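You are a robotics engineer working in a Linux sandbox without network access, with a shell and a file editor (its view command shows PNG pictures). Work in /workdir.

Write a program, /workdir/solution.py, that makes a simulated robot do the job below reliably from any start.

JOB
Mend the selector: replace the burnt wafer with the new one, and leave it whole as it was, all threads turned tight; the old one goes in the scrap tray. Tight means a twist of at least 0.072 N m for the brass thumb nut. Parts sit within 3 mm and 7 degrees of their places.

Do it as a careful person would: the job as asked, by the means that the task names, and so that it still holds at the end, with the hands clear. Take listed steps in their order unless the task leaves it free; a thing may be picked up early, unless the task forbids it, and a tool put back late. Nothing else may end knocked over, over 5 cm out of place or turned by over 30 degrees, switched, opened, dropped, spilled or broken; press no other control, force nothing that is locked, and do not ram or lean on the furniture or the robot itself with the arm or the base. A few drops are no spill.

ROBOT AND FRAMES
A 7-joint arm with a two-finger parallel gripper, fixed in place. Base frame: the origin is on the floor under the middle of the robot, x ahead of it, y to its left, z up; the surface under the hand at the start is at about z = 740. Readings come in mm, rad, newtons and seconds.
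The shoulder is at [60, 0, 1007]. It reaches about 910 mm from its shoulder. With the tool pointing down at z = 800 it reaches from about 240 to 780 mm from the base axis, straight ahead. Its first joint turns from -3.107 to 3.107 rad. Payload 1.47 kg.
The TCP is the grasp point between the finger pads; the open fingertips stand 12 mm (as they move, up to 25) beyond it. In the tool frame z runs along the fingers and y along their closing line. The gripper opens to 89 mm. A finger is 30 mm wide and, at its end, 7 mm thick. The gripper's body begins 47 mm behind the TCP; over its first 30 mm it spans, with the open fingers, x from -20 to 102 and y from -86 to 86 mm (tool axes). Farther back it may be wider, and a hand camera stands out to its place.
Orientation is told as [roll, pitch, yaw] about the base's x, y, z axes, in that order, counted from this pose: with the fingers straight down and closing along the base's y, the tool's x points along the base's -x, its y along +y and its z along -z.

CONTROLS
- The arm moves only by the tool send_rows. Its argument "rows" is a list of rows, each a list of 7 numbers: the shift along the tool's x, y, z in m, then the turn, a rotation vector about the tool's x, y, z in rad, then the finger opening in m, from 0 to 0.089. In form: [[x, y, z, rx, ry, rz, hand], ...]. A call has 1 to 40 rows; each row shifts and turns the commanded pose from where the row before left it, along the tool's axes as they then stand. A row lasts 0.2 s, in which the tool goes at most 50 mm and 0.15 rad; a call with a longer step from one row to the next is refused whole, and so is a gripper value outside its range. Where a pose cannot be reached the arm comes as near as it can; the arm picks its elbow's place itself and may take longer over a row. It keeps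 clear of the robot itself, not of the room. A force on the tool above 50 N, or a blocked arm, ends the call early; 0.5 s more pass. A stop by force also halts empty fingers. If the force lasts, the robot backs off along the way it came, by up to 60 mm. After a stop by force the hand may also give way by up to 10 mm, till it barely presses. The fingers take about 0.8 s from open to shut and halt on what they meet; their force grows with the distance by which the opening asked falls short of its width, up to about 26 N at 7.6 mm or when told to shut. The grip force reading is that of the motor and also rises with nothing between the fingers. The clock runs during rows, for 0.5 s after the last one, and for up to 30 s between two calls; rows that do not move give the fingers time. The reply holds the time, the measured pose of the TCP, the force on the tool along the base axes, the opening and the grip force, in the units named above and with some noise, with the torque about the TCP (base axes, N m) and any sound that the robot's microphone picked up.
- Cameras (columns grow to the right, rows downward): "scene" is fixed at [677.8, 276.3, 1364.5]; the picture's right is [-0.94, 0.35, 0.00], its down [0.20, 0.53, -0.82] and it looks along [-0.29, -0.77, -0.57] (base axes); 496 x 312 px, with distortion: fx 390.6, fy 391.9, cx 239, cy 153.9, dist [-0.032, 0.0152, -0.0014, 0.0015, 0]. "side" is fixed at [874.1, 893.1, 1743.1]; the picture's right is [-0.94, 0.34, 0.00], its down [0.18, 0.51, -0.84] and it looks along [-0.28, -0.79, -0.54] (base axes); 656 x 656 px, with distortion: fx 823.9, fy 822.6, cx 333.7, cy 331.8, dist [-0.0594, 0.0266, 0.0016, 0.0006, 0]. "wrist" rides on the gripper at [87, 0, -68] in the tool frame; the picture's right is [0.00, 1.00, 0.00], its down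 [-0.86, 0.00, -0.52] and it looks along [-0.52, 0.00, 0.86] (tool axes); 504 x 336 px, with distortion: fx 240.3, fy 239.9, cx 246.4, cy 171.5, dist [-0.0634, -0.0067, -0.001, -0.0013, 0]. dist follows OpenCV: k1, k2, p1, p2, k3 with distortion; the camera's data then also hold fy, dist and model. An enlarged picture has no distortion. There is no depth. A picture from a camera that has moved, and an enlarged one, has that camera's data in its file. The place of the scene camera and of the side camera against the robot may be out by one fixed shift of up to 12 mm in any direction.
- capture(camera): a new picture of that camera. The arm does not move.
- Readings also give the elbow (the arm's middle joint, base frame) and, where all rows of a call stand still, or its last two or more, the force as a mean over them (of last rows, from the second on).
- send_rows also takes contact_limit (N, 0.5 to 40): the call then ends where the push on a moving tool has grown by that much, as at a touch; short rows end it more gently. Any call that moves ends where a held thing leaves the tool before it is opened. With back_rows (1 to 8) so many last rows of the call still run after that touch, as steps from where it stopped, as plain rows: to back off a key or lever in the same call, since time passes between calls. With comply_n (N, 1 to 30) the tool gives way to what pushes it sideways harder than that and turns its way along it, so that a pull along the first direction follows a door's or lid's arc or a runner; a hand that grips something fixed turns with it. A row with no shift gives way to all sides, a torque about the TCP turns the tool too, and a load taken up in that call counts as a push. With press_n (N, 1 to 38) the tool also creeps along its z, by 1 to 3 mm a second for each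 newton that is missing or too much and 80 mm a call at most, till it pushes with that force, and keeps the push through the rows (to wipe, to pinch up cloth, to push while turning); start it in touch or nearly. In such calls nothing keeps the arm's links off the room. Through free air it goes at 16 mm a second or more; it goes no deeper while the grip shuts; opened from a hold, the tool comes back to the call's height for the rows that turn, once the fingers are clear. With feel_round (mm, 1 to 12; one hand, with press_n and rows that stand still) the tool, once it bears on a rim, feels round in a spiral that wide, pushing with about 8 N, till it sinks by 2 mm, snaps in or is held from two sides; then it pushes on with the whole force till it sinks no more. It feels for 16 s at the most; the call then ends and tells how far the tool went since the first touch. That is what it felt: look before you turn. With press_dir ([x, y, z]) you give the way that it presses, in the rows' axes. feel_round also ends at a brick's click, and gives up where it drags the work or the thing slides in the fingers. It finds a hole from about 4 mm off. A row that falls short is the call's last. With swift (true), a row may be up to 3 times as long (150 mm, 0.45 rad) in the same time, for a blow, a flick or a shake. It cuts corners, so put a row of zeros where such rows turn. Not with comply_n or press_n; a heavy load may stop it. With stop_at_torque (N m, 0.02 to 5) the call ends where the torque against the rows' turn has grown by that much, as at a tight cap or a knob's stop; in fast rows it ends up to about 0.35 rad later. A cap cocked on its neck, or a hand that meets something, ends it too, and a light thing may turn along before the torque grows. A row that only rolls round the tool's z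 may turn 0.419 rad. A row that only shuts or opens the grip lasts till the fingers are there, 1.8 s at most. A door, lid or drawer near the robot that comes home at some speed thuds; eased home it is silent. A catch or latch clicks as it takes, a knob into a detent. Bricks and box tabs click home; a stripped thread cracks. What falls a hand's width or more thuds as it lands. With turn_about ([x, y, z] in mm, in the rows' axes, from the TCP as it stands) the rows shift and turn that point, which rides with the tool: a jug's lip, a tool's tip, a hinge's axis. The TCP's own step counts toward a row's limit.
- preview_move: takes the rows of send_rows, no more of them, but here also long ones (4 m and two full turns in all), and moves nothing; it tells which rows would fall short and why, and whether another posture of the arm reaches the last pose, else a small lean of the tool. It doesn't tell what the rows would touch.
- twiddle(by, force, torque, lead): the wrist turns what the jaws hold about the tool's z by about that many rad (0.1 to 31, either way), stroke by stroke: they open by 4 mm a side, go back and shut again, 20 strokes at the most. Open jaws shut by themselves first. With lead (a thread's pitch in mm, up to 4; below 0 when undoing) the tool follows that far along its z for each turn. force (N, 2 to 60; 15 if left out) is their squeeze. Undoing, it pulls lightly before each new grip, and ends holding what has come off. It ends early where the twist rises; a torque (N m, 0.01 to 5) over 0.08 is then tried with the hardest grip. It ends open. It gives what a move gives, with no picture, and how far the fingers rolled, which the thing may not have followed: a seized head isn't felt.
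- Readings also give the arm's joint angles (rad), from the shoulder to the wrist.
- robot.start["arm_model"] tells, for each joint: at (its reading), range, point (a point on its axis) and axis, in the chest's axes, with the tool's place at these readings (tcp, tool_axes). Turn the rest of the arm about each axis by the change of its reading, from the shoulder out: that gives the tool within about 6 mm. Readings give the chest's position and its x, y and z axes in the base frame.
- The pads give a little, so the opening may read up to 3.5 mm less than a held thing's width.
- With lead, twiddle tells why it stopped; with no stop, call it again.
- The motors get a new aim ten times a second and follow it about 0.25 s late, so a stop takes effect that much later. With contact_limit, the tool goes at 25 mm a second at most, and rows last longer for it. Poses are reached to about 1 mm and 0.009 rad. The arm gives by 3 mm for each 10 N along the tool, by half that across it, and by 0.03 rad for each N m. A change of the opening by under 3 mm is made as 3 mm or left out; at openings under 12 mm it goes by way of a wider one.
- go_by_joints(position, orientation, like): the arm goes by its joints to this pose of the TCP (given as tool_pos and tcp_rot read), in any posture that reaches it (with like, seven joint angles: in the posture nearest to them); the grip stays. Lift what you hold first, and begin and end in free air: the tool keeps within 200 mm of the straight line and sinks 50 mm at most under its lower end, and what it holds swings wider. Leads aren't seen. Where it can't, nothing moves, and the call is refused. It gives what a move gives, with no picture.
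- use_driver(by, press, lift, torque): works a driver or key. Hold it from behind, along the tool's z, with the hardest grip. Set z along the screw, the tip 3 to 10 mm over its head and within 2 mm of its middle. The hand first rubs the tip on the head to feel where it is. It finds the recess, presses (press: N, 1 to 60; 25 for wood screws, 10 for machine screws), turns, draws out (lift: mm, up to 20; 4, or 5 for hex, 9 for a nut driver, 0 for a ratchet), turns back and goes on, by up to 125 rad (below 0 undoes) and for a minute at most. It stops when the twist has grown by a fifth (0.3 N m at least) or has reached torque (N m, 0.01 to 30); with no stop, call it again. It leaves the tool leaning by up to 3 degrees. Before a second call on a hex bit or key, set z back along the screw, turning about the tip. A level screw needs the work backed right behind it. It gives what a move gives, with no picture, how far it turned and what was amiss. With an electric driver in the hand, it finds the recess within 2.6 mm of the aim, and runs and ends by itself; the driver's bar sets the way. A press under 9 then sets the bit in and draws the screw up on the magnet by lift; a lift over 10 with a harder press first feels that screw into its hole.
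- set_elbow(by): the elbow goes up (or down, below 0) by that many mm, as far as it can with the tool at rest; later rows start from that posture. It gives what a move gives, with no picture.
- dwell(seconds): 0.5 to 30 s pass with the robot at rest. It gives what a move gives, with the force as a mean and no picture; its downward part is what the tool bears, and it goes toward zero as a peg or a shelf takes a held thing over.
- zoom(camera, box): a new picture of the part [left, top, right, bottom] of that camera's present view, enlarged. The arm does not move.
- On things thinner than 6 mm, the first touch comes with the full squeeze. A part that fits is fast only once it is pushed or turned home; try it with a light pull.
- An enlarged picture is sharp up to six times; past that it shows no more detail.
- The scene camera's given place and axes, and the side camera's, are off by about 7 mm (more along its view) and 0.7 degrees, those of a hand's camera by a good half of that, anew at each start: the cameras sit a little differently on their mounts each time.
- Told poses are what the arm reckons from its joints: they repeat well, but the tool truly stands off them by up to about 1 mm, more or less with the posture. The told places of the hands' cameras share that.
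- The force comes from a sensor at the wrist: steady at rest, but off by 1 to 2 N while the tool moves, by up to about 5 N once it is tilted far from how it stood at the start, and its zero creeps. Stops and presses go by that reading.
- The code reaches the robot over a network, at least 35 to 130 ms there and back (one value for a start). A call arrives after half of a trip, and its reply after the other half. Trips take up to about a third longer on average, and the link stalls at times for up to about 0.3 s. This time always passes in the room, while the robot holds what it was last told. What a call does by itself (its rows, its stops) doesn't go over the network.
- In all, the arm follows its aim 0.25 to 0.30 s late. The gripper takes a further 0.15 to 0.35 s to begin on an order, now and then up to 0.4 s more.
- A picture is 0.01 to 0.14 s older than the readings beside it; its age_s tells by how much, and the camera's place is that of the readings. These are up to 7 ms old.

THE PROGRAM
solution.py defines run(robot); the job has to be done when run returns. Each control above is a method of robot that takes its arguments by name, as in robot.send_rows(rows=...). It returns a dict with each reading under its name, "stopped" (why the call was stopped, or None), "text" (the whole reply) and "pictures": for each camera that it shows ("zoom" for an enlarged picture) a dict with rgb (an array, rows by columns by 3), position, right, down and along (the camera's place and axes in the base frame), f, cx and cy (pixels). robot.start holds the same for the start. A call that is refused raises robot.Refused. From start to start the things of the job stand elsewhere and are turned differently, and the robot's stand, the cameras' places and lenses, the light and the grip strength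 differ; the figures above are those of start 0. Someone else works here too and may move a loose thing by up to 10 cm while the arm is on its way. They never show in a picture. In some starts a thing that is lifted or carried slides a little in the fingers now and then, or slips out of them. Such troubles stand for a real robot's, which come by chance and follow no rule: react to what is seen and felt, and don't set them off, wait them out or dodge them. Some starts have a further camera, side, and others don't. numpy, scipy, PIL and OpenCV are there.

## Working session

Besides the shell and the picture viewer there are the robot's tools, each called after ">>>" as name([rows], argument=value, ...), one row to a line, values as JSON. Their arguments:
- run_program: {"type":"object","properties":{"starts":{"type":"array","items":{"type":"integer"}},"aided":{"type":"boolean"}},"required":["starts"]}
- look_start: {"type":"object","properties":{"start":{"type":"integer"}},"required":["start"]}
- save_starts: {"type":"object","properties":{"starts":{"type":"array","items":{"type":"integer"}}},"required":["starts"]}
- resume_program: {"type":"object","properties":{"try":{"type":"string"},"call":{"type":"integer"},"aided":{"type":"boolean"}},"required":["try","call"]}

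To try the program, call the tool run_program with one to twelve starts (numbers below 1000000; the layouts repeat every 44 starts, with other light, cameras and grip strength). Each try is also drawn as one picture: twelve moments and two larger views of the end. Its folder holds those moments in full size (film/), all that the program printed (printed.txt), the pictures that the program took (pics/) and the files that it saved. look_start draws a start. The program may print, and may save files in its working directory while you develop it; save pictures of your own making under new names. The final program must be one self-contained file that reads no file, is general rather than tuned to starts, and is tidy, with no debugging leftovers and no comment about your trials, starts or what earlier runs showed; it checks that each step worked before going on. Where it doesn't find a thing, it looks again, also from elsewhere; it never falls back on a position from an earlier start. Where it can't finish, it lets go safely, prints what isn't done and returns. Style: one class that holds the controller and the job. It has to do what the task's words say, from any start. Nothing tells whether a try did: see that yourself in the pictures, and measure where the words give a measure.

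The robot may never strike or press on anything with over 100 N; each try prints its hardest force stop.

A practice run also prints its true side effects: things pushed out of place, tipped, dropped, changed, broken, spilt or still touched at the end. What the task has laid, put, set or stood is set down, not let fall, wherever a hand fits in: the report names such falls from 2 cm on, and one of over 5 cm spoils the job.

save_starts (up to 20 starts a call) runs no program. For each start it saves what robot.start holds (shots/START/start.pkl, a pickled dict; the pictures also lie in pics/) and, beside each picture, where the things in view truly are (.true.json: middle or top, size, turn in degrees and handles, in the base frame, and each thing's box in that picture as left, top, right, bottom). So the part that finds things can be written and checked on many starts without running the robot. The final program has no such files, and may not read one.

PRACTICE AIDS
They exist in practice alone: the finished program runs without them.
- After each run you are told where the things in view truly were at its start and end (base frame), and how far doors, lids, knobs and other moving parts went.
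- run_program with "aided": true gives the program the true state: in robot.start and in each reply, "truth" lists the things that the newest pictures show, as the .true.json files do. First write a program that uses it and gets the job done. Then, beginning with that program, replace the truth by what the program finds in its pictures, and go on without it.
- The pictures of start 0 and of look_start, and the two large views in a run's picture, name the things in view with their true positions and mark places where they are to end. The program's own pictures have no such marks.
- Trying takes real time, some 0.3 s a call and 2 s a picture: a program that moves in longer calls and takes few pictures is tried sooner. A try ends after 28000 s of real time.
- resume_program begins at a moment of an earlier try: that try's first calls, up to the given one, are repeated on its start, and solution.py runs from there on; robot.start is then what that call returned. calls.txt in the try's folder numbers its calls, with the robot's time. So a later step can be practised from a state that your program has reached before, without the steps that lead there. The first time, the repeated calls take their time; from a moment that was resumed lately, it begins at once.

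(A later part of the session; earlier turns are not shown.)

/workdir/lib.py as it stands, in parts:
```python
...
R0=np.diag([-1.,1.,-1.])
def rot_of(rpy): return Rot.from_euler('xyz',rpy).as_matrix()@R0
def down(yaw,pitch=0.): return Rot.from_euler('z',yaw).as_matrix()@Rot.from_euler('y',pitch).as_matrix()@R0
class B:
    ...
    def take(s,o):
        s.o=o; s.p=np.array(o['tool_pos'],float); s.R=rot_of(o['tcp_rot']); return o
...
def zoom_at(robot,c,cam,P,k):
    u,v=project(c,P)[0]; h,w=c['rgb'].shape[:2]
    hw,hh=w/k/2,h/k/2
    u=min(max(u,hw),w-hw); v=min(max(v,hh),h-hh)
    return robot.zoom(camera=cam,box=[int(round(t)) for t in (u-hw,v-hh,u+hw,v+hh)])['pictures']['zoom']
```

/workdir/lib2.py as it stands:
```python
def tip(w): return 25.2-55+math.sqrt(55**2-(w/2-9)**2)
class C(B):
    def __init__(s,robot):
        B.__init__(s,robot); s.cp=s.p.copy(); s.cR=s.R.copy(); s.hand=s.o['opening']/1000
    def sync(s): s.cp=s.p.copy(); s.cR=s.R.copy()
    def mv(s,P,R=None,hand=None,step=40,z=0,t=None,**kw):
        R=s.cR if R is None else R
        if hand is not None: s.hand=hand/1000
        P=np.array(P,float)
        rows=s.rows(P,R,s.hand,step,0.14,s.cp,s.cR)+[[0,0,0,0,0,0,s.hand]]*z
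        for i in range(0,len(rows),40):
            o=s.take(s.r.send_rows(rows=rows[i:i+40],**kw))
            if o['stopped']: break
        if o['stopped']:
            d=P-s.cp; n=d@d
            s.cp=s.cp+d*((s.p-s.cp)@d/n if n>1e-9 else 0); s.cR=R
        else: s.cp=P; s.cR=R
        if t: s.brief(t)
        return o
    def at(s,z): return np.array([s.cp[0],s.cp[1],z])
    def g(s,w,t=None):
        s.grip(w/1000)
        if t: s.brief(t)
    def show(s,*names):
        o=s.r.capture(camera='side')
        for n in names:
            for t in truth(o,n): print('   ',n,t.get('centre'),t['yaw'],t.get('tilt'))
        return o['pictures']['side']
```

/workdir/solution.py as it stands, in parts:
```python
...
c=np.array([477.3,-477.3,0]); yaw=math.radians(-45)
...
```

```bash
cd /workdir; d=$(ls -d runs/* | tail -1); cat $d/printed.txt; ls $d/pics/*.png | xargs -n1 basename | tr '\n' ' '; cat $d/calls.txt | tail -22
```

```text
grip t 345.1 p [268.9, -550.7, 780.7] r [0.0, -0.003, 0.771] F [0.7, 0.1, 0.4] M [-0.03, 0.09, 0.01] op 49.9 25.3 stop None
lift t 346.5 p [269.3, -550.8, 790.1] r [0.0, -0.003, 0.771] F [0.5, -0.4, -0.4] M [0.04, 0.08, 0.0] op 49.9 25.5 stop None
above t 350.9 p [478.1, -476.6, 886.8] r [0.0, -0.002, 0.789] F [0.5, -0.3, 0.1] M [0.03, 0.08, 0.01] op 49.9 25.8 stop None
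insert t 353.0 p [477.4, -477.0, 877.4] r [0.0, -0.002, 0.787] F [0.1, 0.1, 0.8] M [-0.03, 0.07, 0.0] op 49.9 26.6 stop stopped in row 8: the force on the tool changed by as much as was asked; the commanded pose now lies on the row's line, as far along as the tool got
    new wafer [477.0, -477.0, 857.0] -135.0 10
down t 361.6 p [342.3, -272.0, 770.8] r [0.0, -0.002, 0.787] F [0.1, -0.1, 0.2] M [0.0, 0.02, 0.01] op 26.0 0.2 stop None
grip t 362.9 p [342.3, -272.0, 770.9] r [0.0, -0.002, 0.787] F [0.0, -0.1, -0.1] M [-0.01, 0.01, 0.01] op 0.0 20.0 stop None
lift t 363.9 p [342.1, -272.0, 776.0] r [0.0, -0.002, 0.787] F [0.3, 0.1, 0.2] M [-0.04, 0.05, 0.0] op 0.0 19.4 stop None
above t 369.5 p [500.3, -452.3, 880.3] r [-0.001, 0.0, 0.787] F [0.6, -0.1, 2.4] M [-0.02, 0.09, 0.01] op 0.0 20.1 stop None
insert t 370.7 p [500.3, -452.3, 880.4] r [0.0, -0.002, 0.787] F [0.7, 0.3, 1.0] M [-0.01, 0.09, 0.01] op 0.0 20.1 stop stopped in row 3: the force on the tool changed by as much as was asked; the commanded pose now lies on the row's line, as far along as the tool got
    switch spacer [500.0, -455.0, 783.0] -135.0 0
    switch spacer [500.0, -455.0, 807.0] -135.0 0
    switch spacer [500.0, -455.0, 831.0] -135.0 0
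down t 379.8 p [271.7, -343.6, 771.6] r [0.0, -0.002, 0.787] F [0.1, 0.0, 0.3] M [-0.01, 0.02, 0.01] op 26.0 0.0 stop None
grip t 381.1 p [271.7, -343.7, 771.6] r [0.0, -0.002, 0.787] F [0.3, 0.0, 0.1] M [-0.02, 0.04, 0.01] op 0.0 21.6 stop None
lift t 382.1 p [271.4, -343.6, 775.9] r [0.0, 0.0, 0.787] F [0.4, 0.3, 0.1] M [-0.04, 0.06, 0.0] op 0.0 21.2 stop None
above t 387.0 p [455.3, -500.1, 889.1] r [-0.007, 0.0, 0.787] F [1.0, 1.7, 13.0] M [0.05, 0.07, 0.01] op 0.0 20.9 stop None
insert t 388.2 p [454.9, -500.1, 889.2] r [-0.007, 0.0, 0.787] F [0.3, 0.0, 1.1] M [0.0, 0.11, 0.0] op 0.0 20.8 stop stopped in row 3: the force on the tool changed by as much as was asked; the commanded pose now lies on the row's line, as far along as the tool got
    switch spacer [500.0, -455.0, 783.0] -135.0 0
    switch spacer [455.0, -500.0, 783.0] -135.0 0
    switch spacer [500.0, -455.0, 807.0] -135.0 0
    switch spacer [455.0, -500.0, 807.0] -135.0 0
    switch spacer [500.0, -455.0, 831.0] -135.0 0
down t 397.0 p [318.2, -601.6, 779.9] r [0.002, -0.002, 0.789] F [0.7, 0.2, -0.2] M [-0.04, 0.1, 0.0] op 68.4 0.0 stop None
grip t 398.8 p [318.2, -601.6, 779.9] r [0.002, -0.002, 0.789] F [0.7, 0.1, -0.1] M [-0.02, 0.11, 0.0] op 0.0 15.2 stop None
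lift t 399.8 p [318.0, -601.3, 784.1] r [0.002, -0.002, 0.787] F [0.0, -0.2, 0.0] M [0.01, 0.0, -0.01] op 0.0 15.5 stop None
above t 404.2 p [478.0, -476.8, 887.5] r [0.0, 0.0, 0.789] F [1.2, 0.7, 4.4] M [-0.04, 0.08, 0.01] op 0.0 20.0 stop None
insert t 405.4 p [478.0, -476.7, 887.6] r [0.0, 0.002, 0.789] F [0.4, 0.4, 1.0] M [0.0, 0.06, 0.01] op 0.0 20.4 stop stopped in row 3: the force on the tool changed by as much as was asked; the commanded pose now lies on the row's line, as far along as the tool got
    scale plate [477.0, -477.0, 842.0] -135.0 0
down t 413.8 p [322.0, -392.5, 769.7] r [0.0, 0.002, 0.787] F [0.2, 0.1, 0.5] M [-0.02, 0.03, 0.01] op 29.6 0.0 stop None
grip t 415.2 p [322.0, -392.5, 769.7] r [0.0, 0.002, 0.787] F [0.2, 0.0, 0.6] M [-0.01, 0.04, 0.01] op 0.0 21.1 stop None
lift t 416.2 p [321.9, -392.3, 775.0] r [-0.002, 0.002, 0.787] F [0.3, -0.1, 0.0] M [0.01, 0.04, 0.01] op 0.0 21.3 stop None
above t 421.0 p [454.2, -499.3, 889.2] r [0.0, 0.002, 0.787] F [0.1, -0.1, 1.2] M [-0.01, 0.08, 0.0] op 0.0 19.8 stop None
insert t 422.3 p [454.3, -499.3, 889.3] r [0.0, 0.004, 0.787] F [0.3, -0.2, 0.3] M [0.01, 0.08, 0.01] op 0.0 19.7 stop stopped in row 3: the force on the tool changed by as much as was asked; the commanded pose now lies on the row's line, as far along as the tool got
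['fingers rolled: 1.745', 'strokes: 2', 'stopped: the grip shut on nothing']
 t 443.2 p [453.7, -499.3, 890.5] r [-0.003, -0.003, 2.18] F [0.0, -0.1, 0.2] M [0.01, -0.01, 0.01] op 0.0 20.9 stop the grip shut on nothing
    brass thumb nut [393.0, -323.0, 747.0] 45.0 0
    brass thumb nut [455.0, -500.0, 852.0] -135.0 0
186_zoom.png 195_wrist.png 196_zoom.png 199_wrist.png 200_zoom.png 201_side.png 202_zoom.png 205_side.png 215_wrist.png 216_zoom.png 219_wrist.png 220_zoom.png 221_zoom.png 224_side.png 233_wrist.png 234_zoom.png 238_wrist.png 239_zoom.png 240_zoom.png 243_side.png 252_wrist.png 253_zoom.png 256_wrist.png 257_zoom.png 258_zoom.png 261_side.png 271_wrist.png 272_zoom.png 275_wrist.png 276_zoom.png 277_zoom.png 280_side.png 234 405.4 s zoom
235 405.5 s zoom
236 407.1 s send_rows
237 408.4 s send_rows
238 408.5 s capture
239 409.3 s send_rows
240 410.9 s send_rows
241 412.2 s send_rows
242 413.8 s send_rows
243 415.2 s send_rows
244 416.2 s send_rows
245 418.4 s send_rows
246 420.0 s send_rows
247 420.0 s capture
248 420.0 s zoom
249 421.0 s send_rows
250 422.3 s send_rows
251 422.3 s capture
252 422.4 s zoom
253 422.4 s zoom
254 443.2 s twiddle
255 443.2 s capture
```

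```bash
cd /workdir; python3 - <<'E'
import pickle,numpy as np
from lib import *
np.set_printoptions(precision=4,suppress=True,linewidth=200)
for s in range(0,48,3):
    d=pickle.load(open(f'shots/{s}/start.pkl','rb'))
    w=d['pictures']['wrist']; R=rot_of(d['tcp_rot']); p=np.array(d['tool_pos'])
    print(s,R.T@(w['position']-p),R.T@w['along'],R.T@w['right'],w['f'],w['cx'],w['cy'],w['dist'],w['rgb'].shape,d['pictures']['scene']['position'])
E
```

```text
0 [ 86.   -0.5 -68.8] [-0.518   0.0005  0.8554] [ 0.0005  1.     -0.0002] 240.3 246.4 171.5 [-0.0634 -0.0067 -0.001  -0.0013  0.    ] (336, 504, 3) [ 677.8  276.3 1364.5]
3 [ 86.7018   0.8266 -69.4   ] [-0.5166 -0.0006  0.8562] [-0.0004  1.      0.0003] 240.3 246.4 171.5 [-0.0634 -0.0067 -0.001  -0.0013  0.    ] (336, 504, 3) [ 649.1  217.8 1370.3]
6 [ 87.4  -0.2 -69. ] [-0.5183  0.0003  0.8552] [-0.0003  1.     -0.0005] 240.3 246.4 171.5 [-0.0634 -0.0067 -0.001  -0.0013  0.    ] (336, 504, 3) [ 498.   197.2 1402.9]
9 [ 86.8  -1.2 -69.2] [-0.5168  0.0009  0.8561] [ 0.0002  1.     -0.0009] 240.3 246.4 171.5 [-0.0634 -0.0067 -0.001  -0.0013  0.    ] (336, 504, 3) [ 693.8  217.7 1384. ]
12 [ 85.7   0.1 -69.2] [-0.5159  0.0007  0.8567] [ 0.0002  1.     -0.0006] 240.3 246.4 171.5 [-0.0634 -0.0067 -0.001  -0.0013  0.    ] (336, 504, 3) [ 545.8  148.1 1472.7]
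15 [ 87.      -0.7614 -69.3017] [-0.5161  0.0012  0.8565] [ 0.0019  1.     -0.0004] 240.3 246.4 171.5 [-0.0634 -0.0067 -0.001  -0.0013  0.    ] (336, 504, 3) [ 318.6  191.5 1458.6]
18 [ 86.8635   0.526  -68.9739] [-0.5193  0.0007  0.8546] [0.0021 1.     0.0003] 240.3 246.4 171.5 [-0.0634 -0.0067 -0.001  -0.0013  0.    ] (336, 504, 3) [ 539.7  382.5 1062.3]
21 [ 85.4  -0.2 -69. ] [-0.5172 -0.0006  0.8558] [0.0002 1.     0.0008] 240.3 246.4 171.5 [-0.0634 -0.0067 -0.001  -0.0013  0.    ] (336, 504, 3) [ 466.4  256.7 1461.5]
24 [ 87.2  -0.5 -69. ] [-0.5169  0.0008  0.8561] [0.0016 1.     0.    ] 240.3 246.4 171.5 [-0.0634 -0.0067 -0.001  -0.0013  0.    ] (336, 504, 3) [ 481.8  212.2 1397.4]
27 [ 86.302    0.5411 -68.7   ] [-0.519  -0.0012  0.8548] [0.0001 1.     0.0015] 240.3 246.4 171.5 [-0.0634 -0.0067 -0.001  -0.0013  0.    ] (336, 504, 3) [ 819.1  111.3 1437.1]
30 [ 86.7  -0.8 -69. ] [-0.5174 -0.0011  0.8558] [-0.0009  1.      0.0008] 240.3 246.4 171.5 [-0.0634 -0.0067 -0.001  -0.0013  0.    ] (336, 504, 3) [ 437.5  307.5 1391.9]
33 [ 87.3016   0.7254 -69.2   ] [-0.5172  0.0002  0.8559] [0.0008 1.     0.0002] 240.3 246.4 171.5 [-0.0634 -0.0067 -0.001  -0.0013  0.    ] (336, 504, 3) [ 734.7   94.8 1354.3]
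36 [ 86.6  -0.6 -69.1] [-0.5191  0.0008  0.8547] [-0.0002  1.     -0.0011] 240.3 246.4 171.5 [-0.0634 -0.0067 -0.001  -0.0013  0.    ] (336, 504, 3) [ 805.8  236.4 1440.1]
39 [ 86.4   0.8 -68.9] [-0.5168 -0.0016  0.8561] [-0.0013  1.      0.0011] 240.3 246.4 171.5 [-0.0634 -0.0067 -0.001  -0.0013  0.    ] (336, 504, 3) [ 509.8  415.2 1062.8]
42 [ 86.5062  -0.8726 -69.1408] [-0.5172 -0.0001  0.8559] [0.0009 1.     0.0006] 240.3 246.4 171.5 [-0.0634 -0.0067 -0.001  -0.0013  0.    ] (336, 504, 3) [ 590.1  457.7 1117.9]
45 [ 86.3      0.8384 -69.1985] [-0.5176 -0.0007  0.8556] [-0.0008  1.      0.0004] 240.3 246.4 171.5 [-0.0634 -0.0067 -0.001  -0.0013  0.    ] (336, 504, 3) [ 622.5  240.2 1423.6]
```

```bash
cd /workdir; cat > body.py <<'E'
import time,json
def run(robot):
    b=C(robot); t0=time.time()
    T={}
    def upd(o):
        for t in o.get('truth',[]): T[t['name']]=t
    upd(robot.start)
    Z=np.array([0,0,1.])
    k=T['selector knob']; c=np.array([*k['centre'][:2],0]); yaw=math.radians(k['yaw']+90)
    f=np.array([math.cos(yaw),math.sin(yaw),0]); l=np.array([-f[1],f[0],0])
    az=math.atan2(c[1],c[0]-60)
    RW=down(yaw+math.pi/2)
    P=np.array([60,0,1050])+420*np.array([math.cos(az),math.sin(az),0])
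    def rp(R): return [float(v) for v in Rot.from_matrix(R@R0.T).as_euler('xyz')]
    o=b.take(robot.go_by_joints(position=list(map(float,P)),orientation=rp(down(az+math.pi/2)),like=[az,0,0,1.7,0,1.4,1.57])); print(o['text']); b.sync()
    print('real',time.time()-t0,time.time())
    def cap(tag,P=None,k=None):
        if P is None: o=robot.capture(camera='wrist'); 
        else:
            w=dict(robot.start['pictures']['wrist']); 
            S=rot_of(robot.start['tcp_rot']); M=b.R@S.T
            w['position']=b.p+M@(w['position']-np.array(robot.start['tool_pos']))
            for a in ('right','down','along'): w[a]=M@w[a]
            zoom_at(robot,w,'wrist',P,k); return
        upd(o)
    b.mv(b.cp,hand=89,z=1); cap('look')
    for dy,off,z in ((0,30,930),(0,30,990),(math.pi/2,30,930),(math.pi,30,930),(-math.pi/3,30,930)):
        R=down(yaw+math.pi/2+dy)
        b.mv(c+z*Z-off*R[:,0],R,z=1); cap('sel'); cap('z',c+830*Z,2.2); print(b.o['joint angles'])
    print('real',time.time()-t0)
    b.mv(c+z*Z,RW)
    n=np.array([*T['new wafer']['centre'][:2],0]); d=n-[60,0,0]; r=np.linalg.norm(d); 
    Q=n-d/r*max(0,r-690)
    b.mv(Q+930*Z,z=1); cap('w'); cap('z',n+768*Z,3)
    print(b.o['clock'],'real',time.time()-t0)
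    n=np.array([*T['scrap']['top'][:2],0]); d=n-[60,0,0]; r=np.linalg.norm(d); 
    Q=n-d/r*max(0,r-690)
    b.mv(Q+930*Z,z=1); cap('w')
    print(b.o['clock'],'real',time.time()-t0,time.time())
    json.dump(T,open('truth_%d.json'%int(robot.start['tool_pos'][0]*10),'w'))
    print(T)
E
cat lib.py lib2.py body.py > solution.py
```

```text
(no output)
```

>>> run_program(starts=[0,5,25,34,36,16], aided=true)

```text
start 0: the program ran to its end; ended at 21 s after 24 calls; force stops 0; side effects: none; picture: runs/012_start0/film.png
truly, at the start (base frame, mm): switch spacer middle [500.0, -455.0, 783.0], turned -135.0 degrees; switch spacer middle [500.0, -455.0, 807.0], turned -135.0 degrees; switch spacer middle [500.0, -455.0, 831.0], turned -135.0 degrees; green wafer middle [477.0, -477.0, 795.0], turned -135.0 degrees; new wafer middle [269.0, -551.0, 765.0], turned -136.0 degrees; scale plate middle [477.0, -477.0, 842.0], turned -135.0 degrees; brass thumb nut middle [500.0, -455.0, 852.0], turned -135.0 degrees; brass thumb nut middle [455.0, -500.0, 852.0], turned -135.0 degrees; selector knob middle [477.0, -477.0, 858.0], turned -135.0 degrees; burnt wafer middle [477.0, -477.0, 819.0], turned -135.0 degrees; scrap top [684.0, -359.0, 744.0], turned -155.0 degrees; parking board middle [339.0, -622.0, 751.0], turned -136.0 degrees
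truly, at the end (base frame, mm): switch spacer middle [500.0, -455.0, 783.0], turned -135.0 degrees; switch spacer middle [500.0, -455.0, 807.0], turned -135.0 degrees; switch spacer middle [500.0, -455.0, 831.0], turned -135.0 degrees; green wafer middle [477.0, -477.0, 795.0], turned -135.0 degrees; new wafer middle [269.0, -551.0, 765.0], turned -136.0 degrees; scale plate middle [477.0, -477.0, 842.0], turned -135.0 degrees; brass thumb nut middle [500.0, -455.0, 852.0], turned -135.0 degrees; brass thumb nut middle [455.0, -500.0, 852.0], turned -135.0 degrees; selector knob middle [477.0, -477.0, 858.0], turned -135.0 degrees; burnt wafer middle [477.0, -477.0, 819.0], turned -135.0 degrees; scrap top [684.0, -359.0, 744.0], turned -155.0 degrees; selector base middle [477.0, -477.0, 800.0], turned -135.0 degrees; scrap tray middle [684.0, -359.0, 752.0], turned -155.0 degrees; parking board middle [339.0, -622.0, 751.0], turned -136.0 degrees; selector leaflet middle [611.0, -788.0, 873.0], turned -139.0 degrees
ening: 88.9
grip_force: 0.0
joint angles: [-0.906, -0.204, 0.051, 2.019, 0.007, 1.325, 1.56]
elbow: [57.2, 7.9, 1305.1]
chest position: [0.1, -0.0, 1007.1]
chest axes: [[1.0, 0.0001, 0.0], [-0.0001, 1.0, 0.0], [0.0, 0.0, 1.0]]
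real 0.9546995162963867 1798307582.7366285
[-0.845, 0.597, 0.051, 1.323, -0.023, 1.223, 1.564]
[-0.833, 0.588, 0.038, 1.162, -0.019, 1.395, 1.562]
[-1.077, 0.501, 0.283, 1.491, -0.14, 1.175, 0.017]
[-1.246, 0.672, 0.515, 1.283, -0.325, 1.271, -1.51]
[-1.436, 1.382, 1.801, 1.052, -1.511, 1.861, -3.061]
real 19.2301025390625
19.1 real 22.524188995361328
21.3 real 24.52597165107727 1798307606.3079007
{'switch spacer': {'name': 'switch spacer', 'centre': [500.0, -455.0, 831.0], 'size': [12.0, 12.0, 18.0], 'yaw': -135.0, 'tilt': 0, 'foot_top_z': [822.0, 840.0]}, 'green wafer': {'name': 'green wafer', 'centre': [477.0, -477.0, 795.0], 'size': [80.0, 50.0, 6.0], 'yaw': -135.0, 'tilt': 0, 'foot_top_z': [792.0, 798.0]}, 'new wafer': {'name': 'new wafer', 'centre': [269.0, -551.0, 765.0], 'size': [80.0, 50.0, 6.0], 'yaw': -136.0, 'tilt': 0, 'foot_top_z': [762.0, 768.0]}, 'scale plate': {'name': 'scale plate', 'centre': [477.0, -477.0, 842.0], 'size': [92.0, 52.0, 5.0], 'yaw': -135.0, 'tilt': 0, 'foot_top_z': [840.0, 845.0]}, 'brass thumb nut': {'name': 'brass thumb nut', 'centre': [455.0, -500.0, 852.0], 'size': [18.0, 18.0, 14.0], 'yaw': -135.0, 'tilt': 0, 'foot_top_z': [845.0, 859.0]}, 'selector knob': {'name': 'selector knob', 'centre': [477.0, -477.0, 858.0], 'size': [27.0, 27.0, 20.0], 'yaw': -135.0, 'tilt': 0, 'foot_top_z': [848.0, 868.0]}, 'burnt wafer': {'name': 'burnt wafer', 'centre': [477.0, -477.0, 819.0], 'size': [80.0, 50.0, 6.0], 'yaw': -135.0, 'tilt': 0, 'foot_top_z': [816.0, 822.0]}, 'scrap': {'name': 'scrap', 'top': [684.0, -359.0, 744.0], 'size': [124.0, 144.0], 'yaw': -155.0}, 'parking board': {'name': 'parking board', 'centre': [339.0, -622.0, 751.0], 'size': [150.0, 280.0, 22.0], 'yaw': -136.0, 'tilt': 0, 'foot_top_z': [740.0, 762.0]}, 'selector base': {'name':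 'selector base', 'centre': [477.0, -477.0, 800.0], 'size': [150.0, 110.0, 121.0], 'yaw': -135.0, 'tilt': 0, 'foot_top_z': [740.0, 861.0]}, 'scrap tray': {'name': 'scrap tray', 'centre': [684.0, -359.0, 752.0], 'size': [130.0, 150.0, 25.0], 'yaw': -155.0, 'tilt': 0, 'foot_top_z': [740.0, 765.0]}, 'selector leaflet': {'name': 'selector leaflet', 'centre': [611.0, -788.0, 873.0], 'size': [420.0, 193.0, 265.0], 'yaw': -139.0, 'tilt': 0, 'foot_top_z': [740.0, 1005.0]}}

start 5: the program ran to its end; ended at 23 s after 24 calls; force stops 0; side effects: none; picture: runs/012_start5/film.png
truly, at the start (base frame, mm): switch spacer middle [500.0, -525.0, 783.0], turned -135.0 degrees; switch spacer middle [500.0, -525.0, 807.0], turned -135.0 degrees; switch spacer middle [500.0, -525.0, 831.0], turned -135.0 degrees; green wafer middle [477.0, -548.0, 795.0], turned -135.0 degrees; new wafer middle [291.0, -642.0, 765.0], turned -141.0 degrees; scale plate middle [477.0, -548.0, 842.0], turned -135.0 degrees; brass thumb nut middle [500.0, -525.0, 852.0], turned -135.0 degrees; brass thumb nut middle [455.0, -571.0, 852.0], turned -135.0 degrees; selector knob middle [477.0, -548.0, 858.0], turned -135.0 degrees; burnt wafer middle [477.0, -548.0, 819.0], turned -135.0 degrees; scrap top [668.0, -435.0, 744.0], turned -164.0 degrees; selector base middle [477.0, -548.0, 800.0], turned -135.0 degrees; scrap tray middle [668.0, -435.0, 752.0], turned -164.0 degrees
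truly, at the end (base frame, mm): switch spacer middle [500.0, -525.0, 783.0], turned -135.0 degrees; switch spacer middle [500.0, -525.0, 807.0], turned -135.0 degrees; switch spacer middle [455.0, -571.0, 807.0], turned -135.0 degrees; switch spacer middle [500.0, -525.0, 831.0], turned -135.0 degrees; green wafer middle [477.0, -548.0, 795.0], turned -135.0 degrees; new wafer middle [291.0, -642.0, 765.0], turned -141.0 degrees; scale plate middle [477.0, -548.0, 842.0], turned -135.0 degrees; brass thumb nut middle [500.0, -525.0, 852.0], turned -135.0 degrees; brass thumb nut middle [455.0, -571.0, 852.0], turned -135.0 degrees; selector knob middle [477.0, -548.0, 858.0], turned -135.0 degrees; burnt wafer middle [477.0, -548.0, 819.0], turned -135.0 degrees; scrap top [668.0, -435.0, 744.0], turned -164.0 degrees; selector base middle [477.0, -548.0, 800.0], turned -135.0 degrees; scrap tray middle [668.0, -435.0, 752.0], turned -164.0 degrees; parking board middle [354.0, -720.0, 751.0], turned -141.0 degrees; selector leaflet middle [704.0, -766.0, 873.0], turned -137.0 degrees
0.0]
opening: 88.8
grip_force: 0.0
joint angles: [-0.944, -0.204, 0.019, 2.019, 0.007, 1.321, 1.566]
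elbow: [56.0, 7.1, 1304.9]
chest position: [-0.1, -0.0, 1006.9]
chest axes: [[1.0, 0.0, 0.0], [0.0, 1.0, 0.0], [0.0, 0.0, 1.0]]
real 1.5649478435516357 1798307565.735926
[-0.881, 0.883, 0.014, 0.843, -0.017, 1.421, 1.487]
[-0.908, 1.03, 0.141, 0.41, -0.124, 1.705, 1.506]
[-1.1, 0.738, 0.293, 1.115, -0.208, 1.318, -0.038]
[-1.136, 0.99, 0.466, 0.71, -0.387, 1.504, -1.623]
[-1.012, 1.169, 0.504, 0.36, -0.464, 1.655, -2.813]
real 19.532238960266113
20.5 real 24.115367889404297
23.3 real 27.318883657455444 1798307591.4898622
{'switch spacer': {'name': 'switch spacer', 'centre': [500.0, -525.0, 831.0], 'size': [12.0, 12.0, 18.0], 'yaw': -135.0, 'tilt': 0, 'foot_top_z': [822.0, 840.0]}, 'green wafer': {'name': 'green wafer', 'centre': [477.0, -548.0, 795.0], 'size': [80.0, 50.0, 6.0], 'yaw': -135.0, 'tilt': 0, 'foot_top_z': [792.0, 798.0]}, 'new wafer': {'name': 'new wafer', 'centre': [291.0, -642.0, 765.0], 'size': [80.0, 50.0, 6.0], 'yaw': -141.0, 'tilt': 0, 'foot_top_z': [762.0, 768.0]}, 'scale plate': {'name': 'scale plate', 'centre': [477.0, -548.0, 842.0], 'size': [92.0, 52.0, 5.0], 'yaw': -135.0, 'tilt': 0, 'foot_top_z': [840.0, 845.0]}, 'brass thumb nut': {'name': 'brass thumb nut', 'centre': [455.0, -571.0, 852.0], 'size': [18.0, 18.0, 14.0], 'yaw': -135.0, 'tilt': 0, 'foot_top_z': [845.0, 859.0]}, 'selector knob': {'name': 'selector knob', 'centre': [477.0, -548.0, 858.0], 'size': [27.0, 27.0, 20.0], 'yaw': -135.0, 'tilt': 0, 'foot_top_z': [848.0, 868.0]}, 'burnt wafer': {'name': 'burnt wafer', 'centre': [477.0, -548.0, 819.0], 'size': [80.0, 50.0, 6.0], 'yaw': -135.0, 'tilt': 0, 'foot_top_z': [816.0, 822.0]}, 'scrap': {'name': 'scrap', 'top': [668.0, -435.0, 744.0], 'size': [124.0, 144.0], 'yaw': -164.0}, 'selector base': {'name': 'selector base', 'centre': [477.0,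 -548.0, 800.0], 'size': [150.0, 110.0, 121.0], 'yaw': -135.0, 'tilt': 0, 'foot_top_z': [740.0, 861.0]}, 'scrap tray': {'name': 'scrap tray', 'centre': [668.0, -435.0, 752.0], 'size': [130.0, 150.0, 25.0], 'yaw': -164.0, 'tilt': 0, 'foot_top_z': [740.0, 765.0]}, 'parking board': {'name': 'parking board', 'centre': [354.0, -720.0, 751.0], 'size': [150.0, 280.0, 22.0], 'yaw': -141.0, 'tilt': 0, 'foot_top_z': [740.0, 762.0]}, 'selector leaflet': {'name': 'selector leaflet', 'centre': [704.0, -766.0, 873.0], 'size': [420.0, 193.0, 265.0], 'yaw': -137.0, 'tilt': 0, 'foot_top_z': [740.0, 1005.0]}}

start 25: the program ran to its end; ended at 23 s after 24 calls; force stops 0; side effects: none; picture: runs/012_start25/film.png
truly, at the start (base frame, mm): switch spacer middle [464.0, -561.0, 783.0], turned -135.0 degrees; switch spacer middle [464.0, -561.0, 807.0], turned -135.0 degrees; switch spacer middle [464.0, -561.0, 831.0], turned -135.0 degrees; green wafer middle [442.0, -583.0, 795.0], turned -135.0 degrees; new wafer middle [242.0, -734.0, 765.0], turned -134.0 degrees; scale plate middle [442.0, -583.0, 842.0], turned -135.0 degrees; brass thumb nut middle [464.0, -561.0, 852.0], turned -135.0 degrees; brass thumb nut middle [419.0, -606.0, 852.0], turned -135.0 degrees; selector knob middle [442.0, -583.0, 858.0], turned -135.0 degrees; burnt wafer middle [442.0, -583.0, 819.0], turned -135.0 degrees; scrap top [591.0, -502.0, 744.0], turned -135.0 degrees
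truly, at the end (base frame, mm): switch spacer middle [464.0, -561.0, 783.0], turned -135.0 degrees; switch spacer middle [419.0, -606.0, 783.0], turned -135.0 degrees; switch spacer middle [464.0, -561.0, 807.0], turned -135.0 degrees; switch spacer middle [419.0, -606.0, 807.0], turned -135.0 degrees; switch spacer middle [464.0, -561.0, 831.0], turned -135.0 degrees; switch spacer middle [419.0, -606.0, 831.0], turned -135.0 degrees; green wafer middle [442.0, -583.0, 795.0], turned -135.0 degrees; new wafer middle [242.0, -734.0, 765.0], turned -134.0 degrees; scale plate middle [442.0, -583.0, 842.0], turned -135.0 degrees; brass thumb nut middle [464.0, -561.0, 852.0], turned -135.0 degrees; brass thumb nut middle [419.0, -606.0, 852.0], turned -135.0 degrees; selector knob middle [442.0, -583.0, 858.0], turned -135.0 degrees; burnt wafer middle [442.0, -583.0, 819.0], turned -135.0 degrees; scrap top [591.0, -502.0, 744.0], turned -135.0 degrees; selector base middle [442.0, -583.0, 800.0], turned -135.0 degrees; scrap tray middle [591.0, -502.0, 752.0], turned -135.0 degrees
ning: 88.9
grip_force: 0.1
joint angles: [-1.131, -0.204, 0.127, 2.018, 0.024, 1.326, 1.553]
elbow: [63.0, 10.9, 1304.0]
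chest position: [0.0, -0.1, 1007.0]
chest axes: [[1.0, 0.0001, 0.0], [-0.0001, 1.0, 0.0], [0.0, 0.0, 1.0]]
real 1.050189733505249 1798307564.326785
[-0.993, 0.942, 0.112, 0.742, -0.089, 1.464, 1.435]
[-0.965, 1.082, 0.093, 0.372, -0.08, 1.688, 1.421]
[-1.159, 0.778, 0.272, 1.105, -0.194, 1.283, -0.129]
[-1.18, 1.058, 0.442, 0.639, -0.377, 1.492, -1.714]
[-1.038, 1.227, 0.33, 0.293, -0.309, 1.628, -2.854]
real 19.88645362854004
21.0 real 26.438705682754517
23.3 real 29.31928038597107 1798307592.5958765
{'switch spacer': {'name': 'switch spacer', 'centre': [419.0, -606.0, 831.0], 'size': [12.0, 12.0, 18.0], 'yaw': -135.0, 'tilt': 0, 'foot_top_z': [822.0, 840.0]}, 'green wafer': {'name': 'green wafer', 'centre': [442.0, -583.0, 795.0], 'size': [80.0, 50.0, 6.0], 'yaw': -135.0, 'tilt': 0, 'foot_top_z': [792.0, 798.0]}, 'new wafer': {'name': 'new wafer', 'centre': [242.0, -734.0, 765.0], 'size': [80.0, 50.0, 6.0], 'yaw': -134.0, 'tilt': 0, 'foot_top_z': [762.0, 768.0]}, 'scale plate': {'name': 'scale plate', 'centre': [442.0, -583.0, 842.0], 'size': [92.0, 52.0, 5.0], 'yaw': -135.0, 'tilt': 0, 'foot_top_z': [840.0, 845.0]}, 'brass thumb nut': {'name': 'brass thumb nut', 'centre': [419.0, -606.0, 852.0], 'size': [18.0, 18.0, 14.0], 'yaw': -135.0, 'tilt': 0, 'foot_top_z': [845.0, 859.0]}, 'selector knob': {'name': 'selector knob', 'centre': [442.0, -583.0, 858.0], 'size': [27.0, 27.0, 20.0], 'yaw': -135.0, 'tilt': 0, 'foot_top_z': [848.0, 868.0]}, 'burnt wafer': {'name': 'burnt wafer', 'centre': [442.0, -583.0, 819.0], 'size': [80.0, 50.0, 6.0], 'yaw': -135.0, 'tilt': 0, 'foot_top_z': [816.0, 822.0]}, 'scrap': {'name': 'scrap', 'top': [591.0, -502.0, 744.0], 'size': [124.0, 144.0], 'yaw': -135.0}, 'selector base': {'name': 'selector base', 'centre': [442.0, -583.0, 800.0], 'size':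 [150.0, 110.0, 121.0], 'yaw': -135.0, 'tilt': 0, 'foot_top_z': [740.0, 861.0]}, 'scrap tray': {'name': 'scrap tray', 'centre': [591.0, -502.0, 752.0], 'size': [130.0, 150.0, 25.0], 'yaw': -135.0, 'tilt': 0, 'foot_top_z': [740.0, 765.0]}, 'parking board': {'name': 'parking board', 'centre': [314.0, -804.0, 751.0], 'size': [150.0, 280.0, 22.0], 'yaw': -134.0, 'tilt': 0, 'foot_top_z': [740.0, 762.0]}, 'selector leaflet': {'name': 'selector leaflet', 'centre': [730.0, -758.0, 873.0], 'size': [420.0, 193.0, 265.0], 'yaw': -132.0, 'tilt': 0, 'foot_top_z': [740.0, 1005.0]}}

start 34: the program ran to its end; ended at 26 s after 24 calls; force stops 0; side effects: none; picture: runs/012_start34/film.png
truly, at the start (base frame, mm): switch spacer middle [575.0, 32.0, 783.0], turned -90.0 degrees; switch spacer middle [575.0, -32.0, 783.0], turned -90.0 degrees; switch spacer middle [575.0, 32.0, 807.0], turned -90.0 degrees; switch spacer middle [575.0, -32.0, 807.0], turned -90.0 degrees; green wafer middle [575.0, 0.0, 795.0], turned -90.0 degrees; new wafer middle [501.0, -270.0, 765.0], turned -76.0 degrees; scale plate middle [575.0, 0.0, 842.0], turned -90.0 degrees; brass thumb nut middle [575.0, 32.0, 852.0], turned -90.0 degrees; brass thumb nut middle [575.0, -32.0, 852.0], turned -90.0 degrees; selector knob middle [575.0, 0.0, 858.0], turned -90.0 degrees; burnt wafer middle [575.0, 0.0, 819.0], turned -90.0 degrees; scrap top [662.0, 219.0, 744.0], turned -71.0 degrees; selector base middle [575.0, 0.0, 800.0], turned -90.0 degrees
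truly, at the end (base frame, mm): switch spacer middle [575.0, 32.0, 783.0], turned -90.0 degrees; switch spacer middle [575.0, -32.0, 783.0], turned -90.0 degrees; switch spacer middle [575.0, 32.0, 807.0], turned -90.0 degrees; switch spacer middle [575.0, -32.0, 807.0], turned -90.0 degrees; green wafer middle [575.0, 0.0, 795.0], turned -90.0 degrees; new wafer middle [501.0, -270.0, 765.0], turned -76.0 degrees; scale plate middle [575.0, 0.0, 842.0], turned -90.0 degrees; brass thumb nut middle [575.0, 32.0, 852.0], turned -90.0 degrees; brass thumb nut middle [575.0, -32.0, 852.0], turned -90.0 degrees; selector knob middle [575.0, 0.0, 858.0], turned -90.0 degrees; burnt wafer middle [575.0, 0.0, 819.0], turned -90.0 degrees; scrap top [662.0, 219.0, 744.0], turned -71.0 degrees; selector base middle [575.0, 0.0, 800.0], turned -90.0 degrees; parking board middle [598.0, -246.0, 751.0], turned -76.0 degrees; scrap tray middle [662.0, 219.0, 752.0], turned -71.0 degrees; selector leaflet middle [893.0, 78.0, 873.0], turned -90.0 degrees
.0, 0.0]
moment: [0.01, -0.04, -0.01]
opening: 88.8
grip_force: 0.0
joint angles: [-0.066, -0.201, 0.063, 2.016, 0.007, 1.328, 1.562]
elbow: [53.0, 4.0, 1305.0]
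chest position: [-0.0, 0.0, 1007.1]
chest axes: [[1.0, 0.0, 0.0], [0.0, 1.0, 0.0], [0.0, 0.0, 1.0]]
real 3.587458372116089 1798307566.4261992
[-0.03, 0.185, 0.096, 1.923, -0.019, 1.033, 1.644]
[-0.03, 0.136, 0.093, 1.808, -0.012, 1.194, 1.639]
[-0.127, 0.087, 0.131, 2.047, -0.01, 1.005, 0.01]
[-0.243, 0.187, 0.192, 1.923, -0.03, 1.033, -1.609]
[-1.059, 0.892, 1.496, 1.749, -0.906, 1.395, -3.058]
real 21.421423196792603
23.5 real 25.295777559280396
25.7 real 28.210541009902954 1798307591.0492816
{'switch spacer': {'name': 'switch spacer', 'centre': [575.0, -32.0, 807.0], 'size': [12.0, 12.0, 18.0], 'yaw': -90.0, 'tilt': 0, 'foot_top_z': [798.0, 816.0]}, 'green wafer': {'name': 'green wafer', 'centre': [575.0, 0.0, 795.0], 'size': [80.0, 50.0, 6.0], 'yaw': -90.0, 'tilt': 0, 'foot_top_z': [792.0, 798.0]}, 'new wafer': {'name': 'new wafer', 'centre': [501.0, -270.0, 765.0], 'size': [80.0, 50.0, 6.0], 'yaw': -76.0, 'tilt': 0, 'foot_top_z': [762.0, 768.0]}, 'scale plate': {'name': 'scale plate', 'centre': [575.0, 0.0, 842.0], 'size': [92.0, 52.0, 5.0], 'yaw': -90.0, 'tilt': 0, 'foot_top_z': [840.0, 845.0]}, 'brass thumb nut': {'name': 'brass thumb nut', 'centre': [575.0, -32.0, 852.0], 'size': [18.0, 18.0, 14.0], 'yaw': -90.0, 'tilt': 0, 'foot_top_z': [845.0, 859.0]}, 'selector knob': {'name': 'selector knob', 'centre': [575.0, 0.0, 858.0], 'size': [27.0, 27.0, 20.0], 'yaw': -90.0, 'tilt': 0, 'foot_top_z': [848.0, 868.0]}, 'burnt wafer': {'name': 'burnt wafer', 'centre': [575.0, 0.0, 819.0], 'size': [80.0, 50.0, 6.0], 'yaw': -90.0, 'tilt': 0, 'foot_top_z': [816.0, 822.0]}, 'scrap': {'name': 'scrap', 'top': [662.0, 219.0, 744.0], 'size': [124.0, 144.0], 'yaw': -71.0}, 'selector base': {'name': 'selector base', 'centre': [575.0, 0.0, 800.0], 'size': [150.0, 110.0, 121.0], 'yaw':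 -90.0, 'tilt': 0, 'foot_top_z': [740.0, 861.0]}, 'parking board': {'name': 'parking board', 'centre': [598.0, -246.0, 751.0], 'size': [150.0, 280.0, 22.0], 'yaw': -76.0, 'tilt': 0, 'foot_top_z': [740.0, 762.0]}, 'scrap tray': {'name': 'scrap tray', 'centre': [662.0, 219.0, 752.0], 'size': [130.0, 150.0, 25.0], 'yaw': -71.0, 'tilt': 0, 'foot_top_z': [740.0, 765.0]}, 'selector leaflet': {'name': 'selector leaflet', 'centre': [893.0, 78.0, 873.0], 'size': [420.0, 193.0, 265.0], 'yaw': -90.0, 'tilt': 0, 'foot_top_z': [740.0, 1005.0]}}

start 36: the program ran to its end; ended at 26 s after 24 calls; force stops 0; side effects: none; picture: runs/012_start36/film.png
truly, at the start (base frame, mm): switch spacer middle [606.0, -419.0, 783.0], turned -135.0 degrees; switch spacer middle [606.0, -419.0, 807.0], turned -135.0 degrees; green wafer middle [583.0, -442.0, 795.0], turned -135.0 degrees; new wafer middle [381.0, -555.0, 765.0], turned -129.0 degrees; scale plate middle [583.0, -442.0, 842.0], turned -135.0 degrees; brass thumb nut middle [606.0, -419.0, 852.0], turned -135.0 degrees; brass thumb nut middle [561.0, -465.0, 852.0], turned -135.0 degrees; selector knob middle [583.0, -442.0, 858.0], turned -135.0 degrees; burnt wafer middle [583.0, -442.0, 819.0], turned -135.0 degrees; scrap top [622.0, -247.0, 744.0], turned -142.0 degrees; scrap tray middle [622.0, -247.0, 752.0], turned -142.0 degrees
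truly, at the end (base frame, mm): switch spacer middle [606.0, -419.0, 783.0], turned -135.0 degrees; switch spacer middle [606.0, -419.0, 807.0], turned -135.0 degrees; green wafer middle [583.0, -442.0, 795.0], turned -135.0 degrees; new wafer middle [381.0, -555.0, 765.0], turned -129.0 degrees; scale plate middle [583.0, -442.0, 842.0], turned -135.0 degrees; brass thumb nut middle [606.0, -419.0, 852.0], turned -135.0 degrees; brass thumb nut middle [561.0, -465.0, 852.0], turned -135.0 degrees; selector knob middle [583.0, -442.0, 858.0], turned -135.0 degrees; burnt wafer middle [583.0, -442.0, 819.0], turned -135.0 degrees; scrap top [622.0, -247.0, 744.0], turned -142.0 degrees; selector base middle [583.0, -442.0, 800.0], turned -135.0 degrees; scrap tray middle [622.0, -247.0, 752.0], turned -142.0 degrees; selector leaflet middle [791.0, -667.0, 873.0], turned -137.0 degrees; parking board middle [459.0, -618.0, 751.0], turned -129.0 degrees
0.01]
opening: 88.8
grip_force: 0.0
joint angles: [-0.738, -0.202, 0.035, 2.018, 0.003, 1.325, 1.564]
elbow: [56.0, 6.1, 1305.0]
chest position: [-0.1, 0.0, 1007.0]
chest axes: [[1.0, 0.0, 0.0], [0.0, 1.0, 0.0], [0.0, 0.0, 1.0]]
real 3.439208507537842 1798307566.91404
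[-0.684, 0.897, 0.059, 0.82, -0.047, 1.424, 1.717]
[-0.67, 1.033, 0.051, 0.433, -0.044, 1.674, 1.709]
[-0.866, 0.712, 0.265, 1.189, -0.178, 1.264, 0.176]
[-0.97, 0.895, 0.464, 0.915, -0.36, 1.398, -1.388]
[-0.972, 1.353, 1.705, 0.525, -1.574, 1.815, -3.058]
real 22.118274688720703
23.2 real 25.783740997314453
25.6 real 28.680650234222412 1798307592.1554818
{'switch spacer': {'name': 'switch spacer', 'centre': [606.0, -419.0, 807.0], 'size': [12.0, 12.0, 18.0], 'yaw': -135.0, 'tilt': 0, 'foot_top_z': [798.0, 816.0]}, 'green wafer': {'name': 'green wafer', 'centre': [583.0, -442.0, 795.0], 'size': [80.0, 50.0, 6.0], 'yaw': -135.0, 'tilt': 0, 'foot_top_z': [792.0, 798.0]}, 'new wafer': {'name': 'new wafer', 'centre': [381.0, -555.0, 765.0], 'size': [80.0, 50.0, 6.0], 'yaw': -129.0, 'tilt': 0, 'foot_top_z': [762.0, 768.0]}, 'scale plate': {'name': 'scale plate', 'centre': [583.0, -442.0, 842.0], 'size': [92.0, 52.0, 5.0], 'yaw': -135.0, 'tilt': 0, 'foot_top_z': [840.0, 845.0]}, 'brass thumb nut': {'name': 'brass thumb nut', 'centre': [561.0, -465.0, 852.0], 'size': [18.0, 18.0, 14.0], 'yaw': -135.0, 'tilt': 0, 'foot_top_z': [845.0, 859.0]}, 'selector knob': {'name': 'selector knob', 'centre': [583.0, -442.0, 858.0], 'size': [27.0, 27.0, 20.0], 'yaw': -135.0, 'tilt': 0, 'foot_top_z': [848.0, 868.0]}, 'burnt wafer': {'name': 'burnt wafer', 'centre': [583.0, -442.0, 819.0], 'size': [80.0, 50.0, 6.0], 'yaw': -135.0, 'tilt': 0, 'foot_top_z': [816.0, 822.0]}, 'scrap': {'name': 'scrap', 'top': [622.0, -247.0, 744.0], 'size': [124.0, 144.0], 'yaw': -142.0}, 'scrap tray': {'name': 'scrap tray', 'centre': [622.0, -247.0, 752.0], 'size': [130.0, 150.0, 25.0], 'yaw': -142.0, 'tilt': 0, 'foot_top_z': [740.0, 765.0]}, 'selector base': {'name': 'selector base', 'centre': [583.0, -442.0, 800.0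], 'size': [150.0, 110.0, 121.0], 'yaw': -135.0, 'tilt': 0, 'foot_top_z': [740.0, 861.0]}, 'parking board': {'name': 'parking board', 'centre': [459.0, -618.0, 751.0], 'size': [150.0, 280.0, 22.0], 'yaw': -129.0, 'tilt': 0, 'foot_top_z': [740.0, 762.0]}, 'selector leaflet': {'name': 'selector leaflet', 'centre': [791.0, -667.0, 873.0], 'size': [420.0, 193.0, 265.0], 'yaw': -137.0, 'tilt': 0, 'foot_top_z': [740.0, 1005.0]}}

start 16: the program ran to its end; ended at 23 s after 24 calls; force stops 0; side effects: none; picture: runs/012_start16/film.png
truly, at the start (base frame, mm): switch spacer middle [535.0, -490.0, 783.0], turned -135.0 degrees; switch spacer middle [490.0, -535.0, 783.0], turned -135.0 degrees; switch spacer middle [535.0, -490.0, 807.0], turned -135.0 degrees; switch spacer middle [490.0, -535.0, 807.0], turned -135.0 degrees; green wafer middle [513.0, -513.0, 795.0], turned -135.0 degrees; new wafer middle [264.0, -586.0, 765.0], turned -131.0 degrees; scale plate middle [513.0, -513.0, 842.0], turned -135.0 degrees; brass thumb nut middle [535.0, -490.0, 852.0], turned -135.0 degrees; brass thumb nut middle [490.0, -535.0, 852.0], turned -135.0 degrees; selector knob middle [513.0, -513.0, 858.0], turned -135.0 degrees; burnt wafer middle [513.0, -513.0, 819.0], turned -135.0 degrees; scrap top [687.0, -401.0, 744.0], turned -115.0 degrees; selector base middle [513.0, -513.0, 800.0], turned -135.0 degrees; scrap tray middle [687.0, -401.0, 752.0], turned -115.0 degrees
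truly, at the end (base frame, mm): switch spacer middle [535.0, -490.0, 783.0], turned -135.0 degrees; switch spacer middle [490.0, -535.0, 783.0], turned -135.0 degrees; switch spacer middle [535.0, -490.0, 807.0], turned -135.0 degrees; switch spacer middle [490.0, -535.0, 807.0], turned -135.0 degrees; green wafer middle [513.0, -513.0, 795.0], turned -135.0 degrees; new wafer middle [264.0, -586.0, 765.0], turned -131.0 degrees; scale plate middle [513.0, -513.0, 842.0], turned -135.0 degrees; brass thumb nut middle [535.0, -490.0, 852.0], turned -135.0 degrees; brass thumb nut middle [490.0, -535.0, 852.0], turned -135.0 degrees; selector knob middle [513.0, -513.0, 858.0], turned -135.0 degrees; burnt wafer middle [513.0, -513.0, 819.0], turned -135.0 degrees; scrap top [687.0, -401.0, 744.0], turned -115.0 degrees; selector base middle [513.0, -513.0, 800.0], turned -135.0 degrees; scrap tray middle [687.0, -401.0, 752.0], turned -115.0 degrees; selector leaflet middle [679.0, -728.0, 873.0], turned -129.0 degrees; parking board middle [340.0, -651.0, 751.0], turned -131.0 degrees
4, 0.0]
opening: 88.7
grip_force: 0.1
joint angles: [-0.857, -0.202, 0.007, 2.018, 0.003, 1.328, 1.566]
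elbow: [55.0, 6.0, 1305.0]
chest position: [0.1, 0.1, 1006.9]
chest axes: [[1.0, 0.0, 0.0], [0.0, 1.0, 0.0], [0.0, 0.0, 1.0]]
real 1.2742600440979004 1798307583.2607381
[-0.829, 0.876, 0.056, 0.853, -0.045, 1.415, 1.574]
[-0.808, 1.054, 0.03, 0.36, -0.028, 1.724, 1.562]
[-1.002, 0.709, 0.248, 1.154, -0.173, 1.297, 0.019]
[-1.098, 0.935, 0.482, 0.815, -0.386, 1.457, -1.538]
[-1.0, 1.19, 0.89, 0.405, -0.817, 1.676, -3.081]
real 19.774711847305298
20.7 real 23.57229995727539
23.0 real 26.24079728126526 1798307608.2272754
{'switch spacer': {'name': 'switch spacer', 'centre': [490.0, -535.0, 807.0], 'size': [12.0, 12.0, 18.0], 'yaw': -135.0, 'tilt': 0, 'foot_top_z': [798.0, 816.0]}, 'green wafer': {'name': 'green wafer', 'centre': [513.0, -513.0, 795.0], 'size': [80.0, 50.0, 6.0], 'yaw': -135.0, 'tilt': 0, 'foot_top_z': [792.0, 798.0]}, 'new wafer': {'name': 'new wafer', 'centre': [264.0, -586.0, 765.0], 'size': [80.0, 50.0, 6.0], 'yaw': -131.0, 'tilt': 0, 'foot_top_z': [762.0, 768.0]}, 'scale plate': {'name': 'scale plate', 'centre': [513.0, -513.0, 842.0], 'size': [92.0, 52.0, 5.0], 'yaw': -135.0, 'tilt': 0, 'foot_top_z': [840.0, 845.0]}, 'brass thumb nut': {'name': 'brass thumb nut', 'centre': [490.0, -535.0, 852.0], 'size': [18.0, 18.0, 14.0], 'yaw': -135.0, 'tilt': 0, 'foot_top_z': [845.0, 859.0]}, 'selector knob': {'name': 'selector knob', 'centre': [513.0, -513.0, 858.0], 'size': [27.0, 27.0, 20.0], 'yaw': -135.0, 'tilt': 0, 'foot_top_z': [848.0, 868.0]}, 'burnt wafer': {'name': 'burnt wafer', 'centre': [513.0, -513.0, 819.0], 'size': [80.0, 50.0, 6.0], 'yaw': -135.0, 'tilt': 0, 'foot_top_z': [816.0, 822.0]}, 'scrap': {'name': 'scrap', 'top': [687.0, -401.0, 744.0], 'size': [124.0, 144.0], 'yaw': -115.0}, 'selector base': {'name': 'selector base', 'centre': [513.0, -513.0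, 800.0], 'size': [150.0, 110.0, 121.0], 'yaw': -135.0, 'tilt': 0, 'foot_top_z': [740.0, 861.0]}, 'scrap tray': {'name': 'scrap tray', 'centre': [687.0, -401.0, 752.0], 'size': [130.0, 150.0, 25.0], 'yaw': -115.0, 'tilt': 0, 'foot_top_z': [740.0, 765.0]}, 'selector leaflet': {'name': 'selector leaflet', 'centre': [679.0, -728.0, 873.0], 'size': [420.0, 193.0, 265.0], 'yaw': -129.0, 'tilt': 0, 'foot_top_z': [740.0, 1005.0]}, 'parking board': {'name': 'parking board', 'centre': [340.0, -651.0, 751.0], 'size': [150.0, 280.0, 22.0], 'yaw': -131.0, 'tilt': 0, 'foot_top_z': [740.0, 762.0]}}
```

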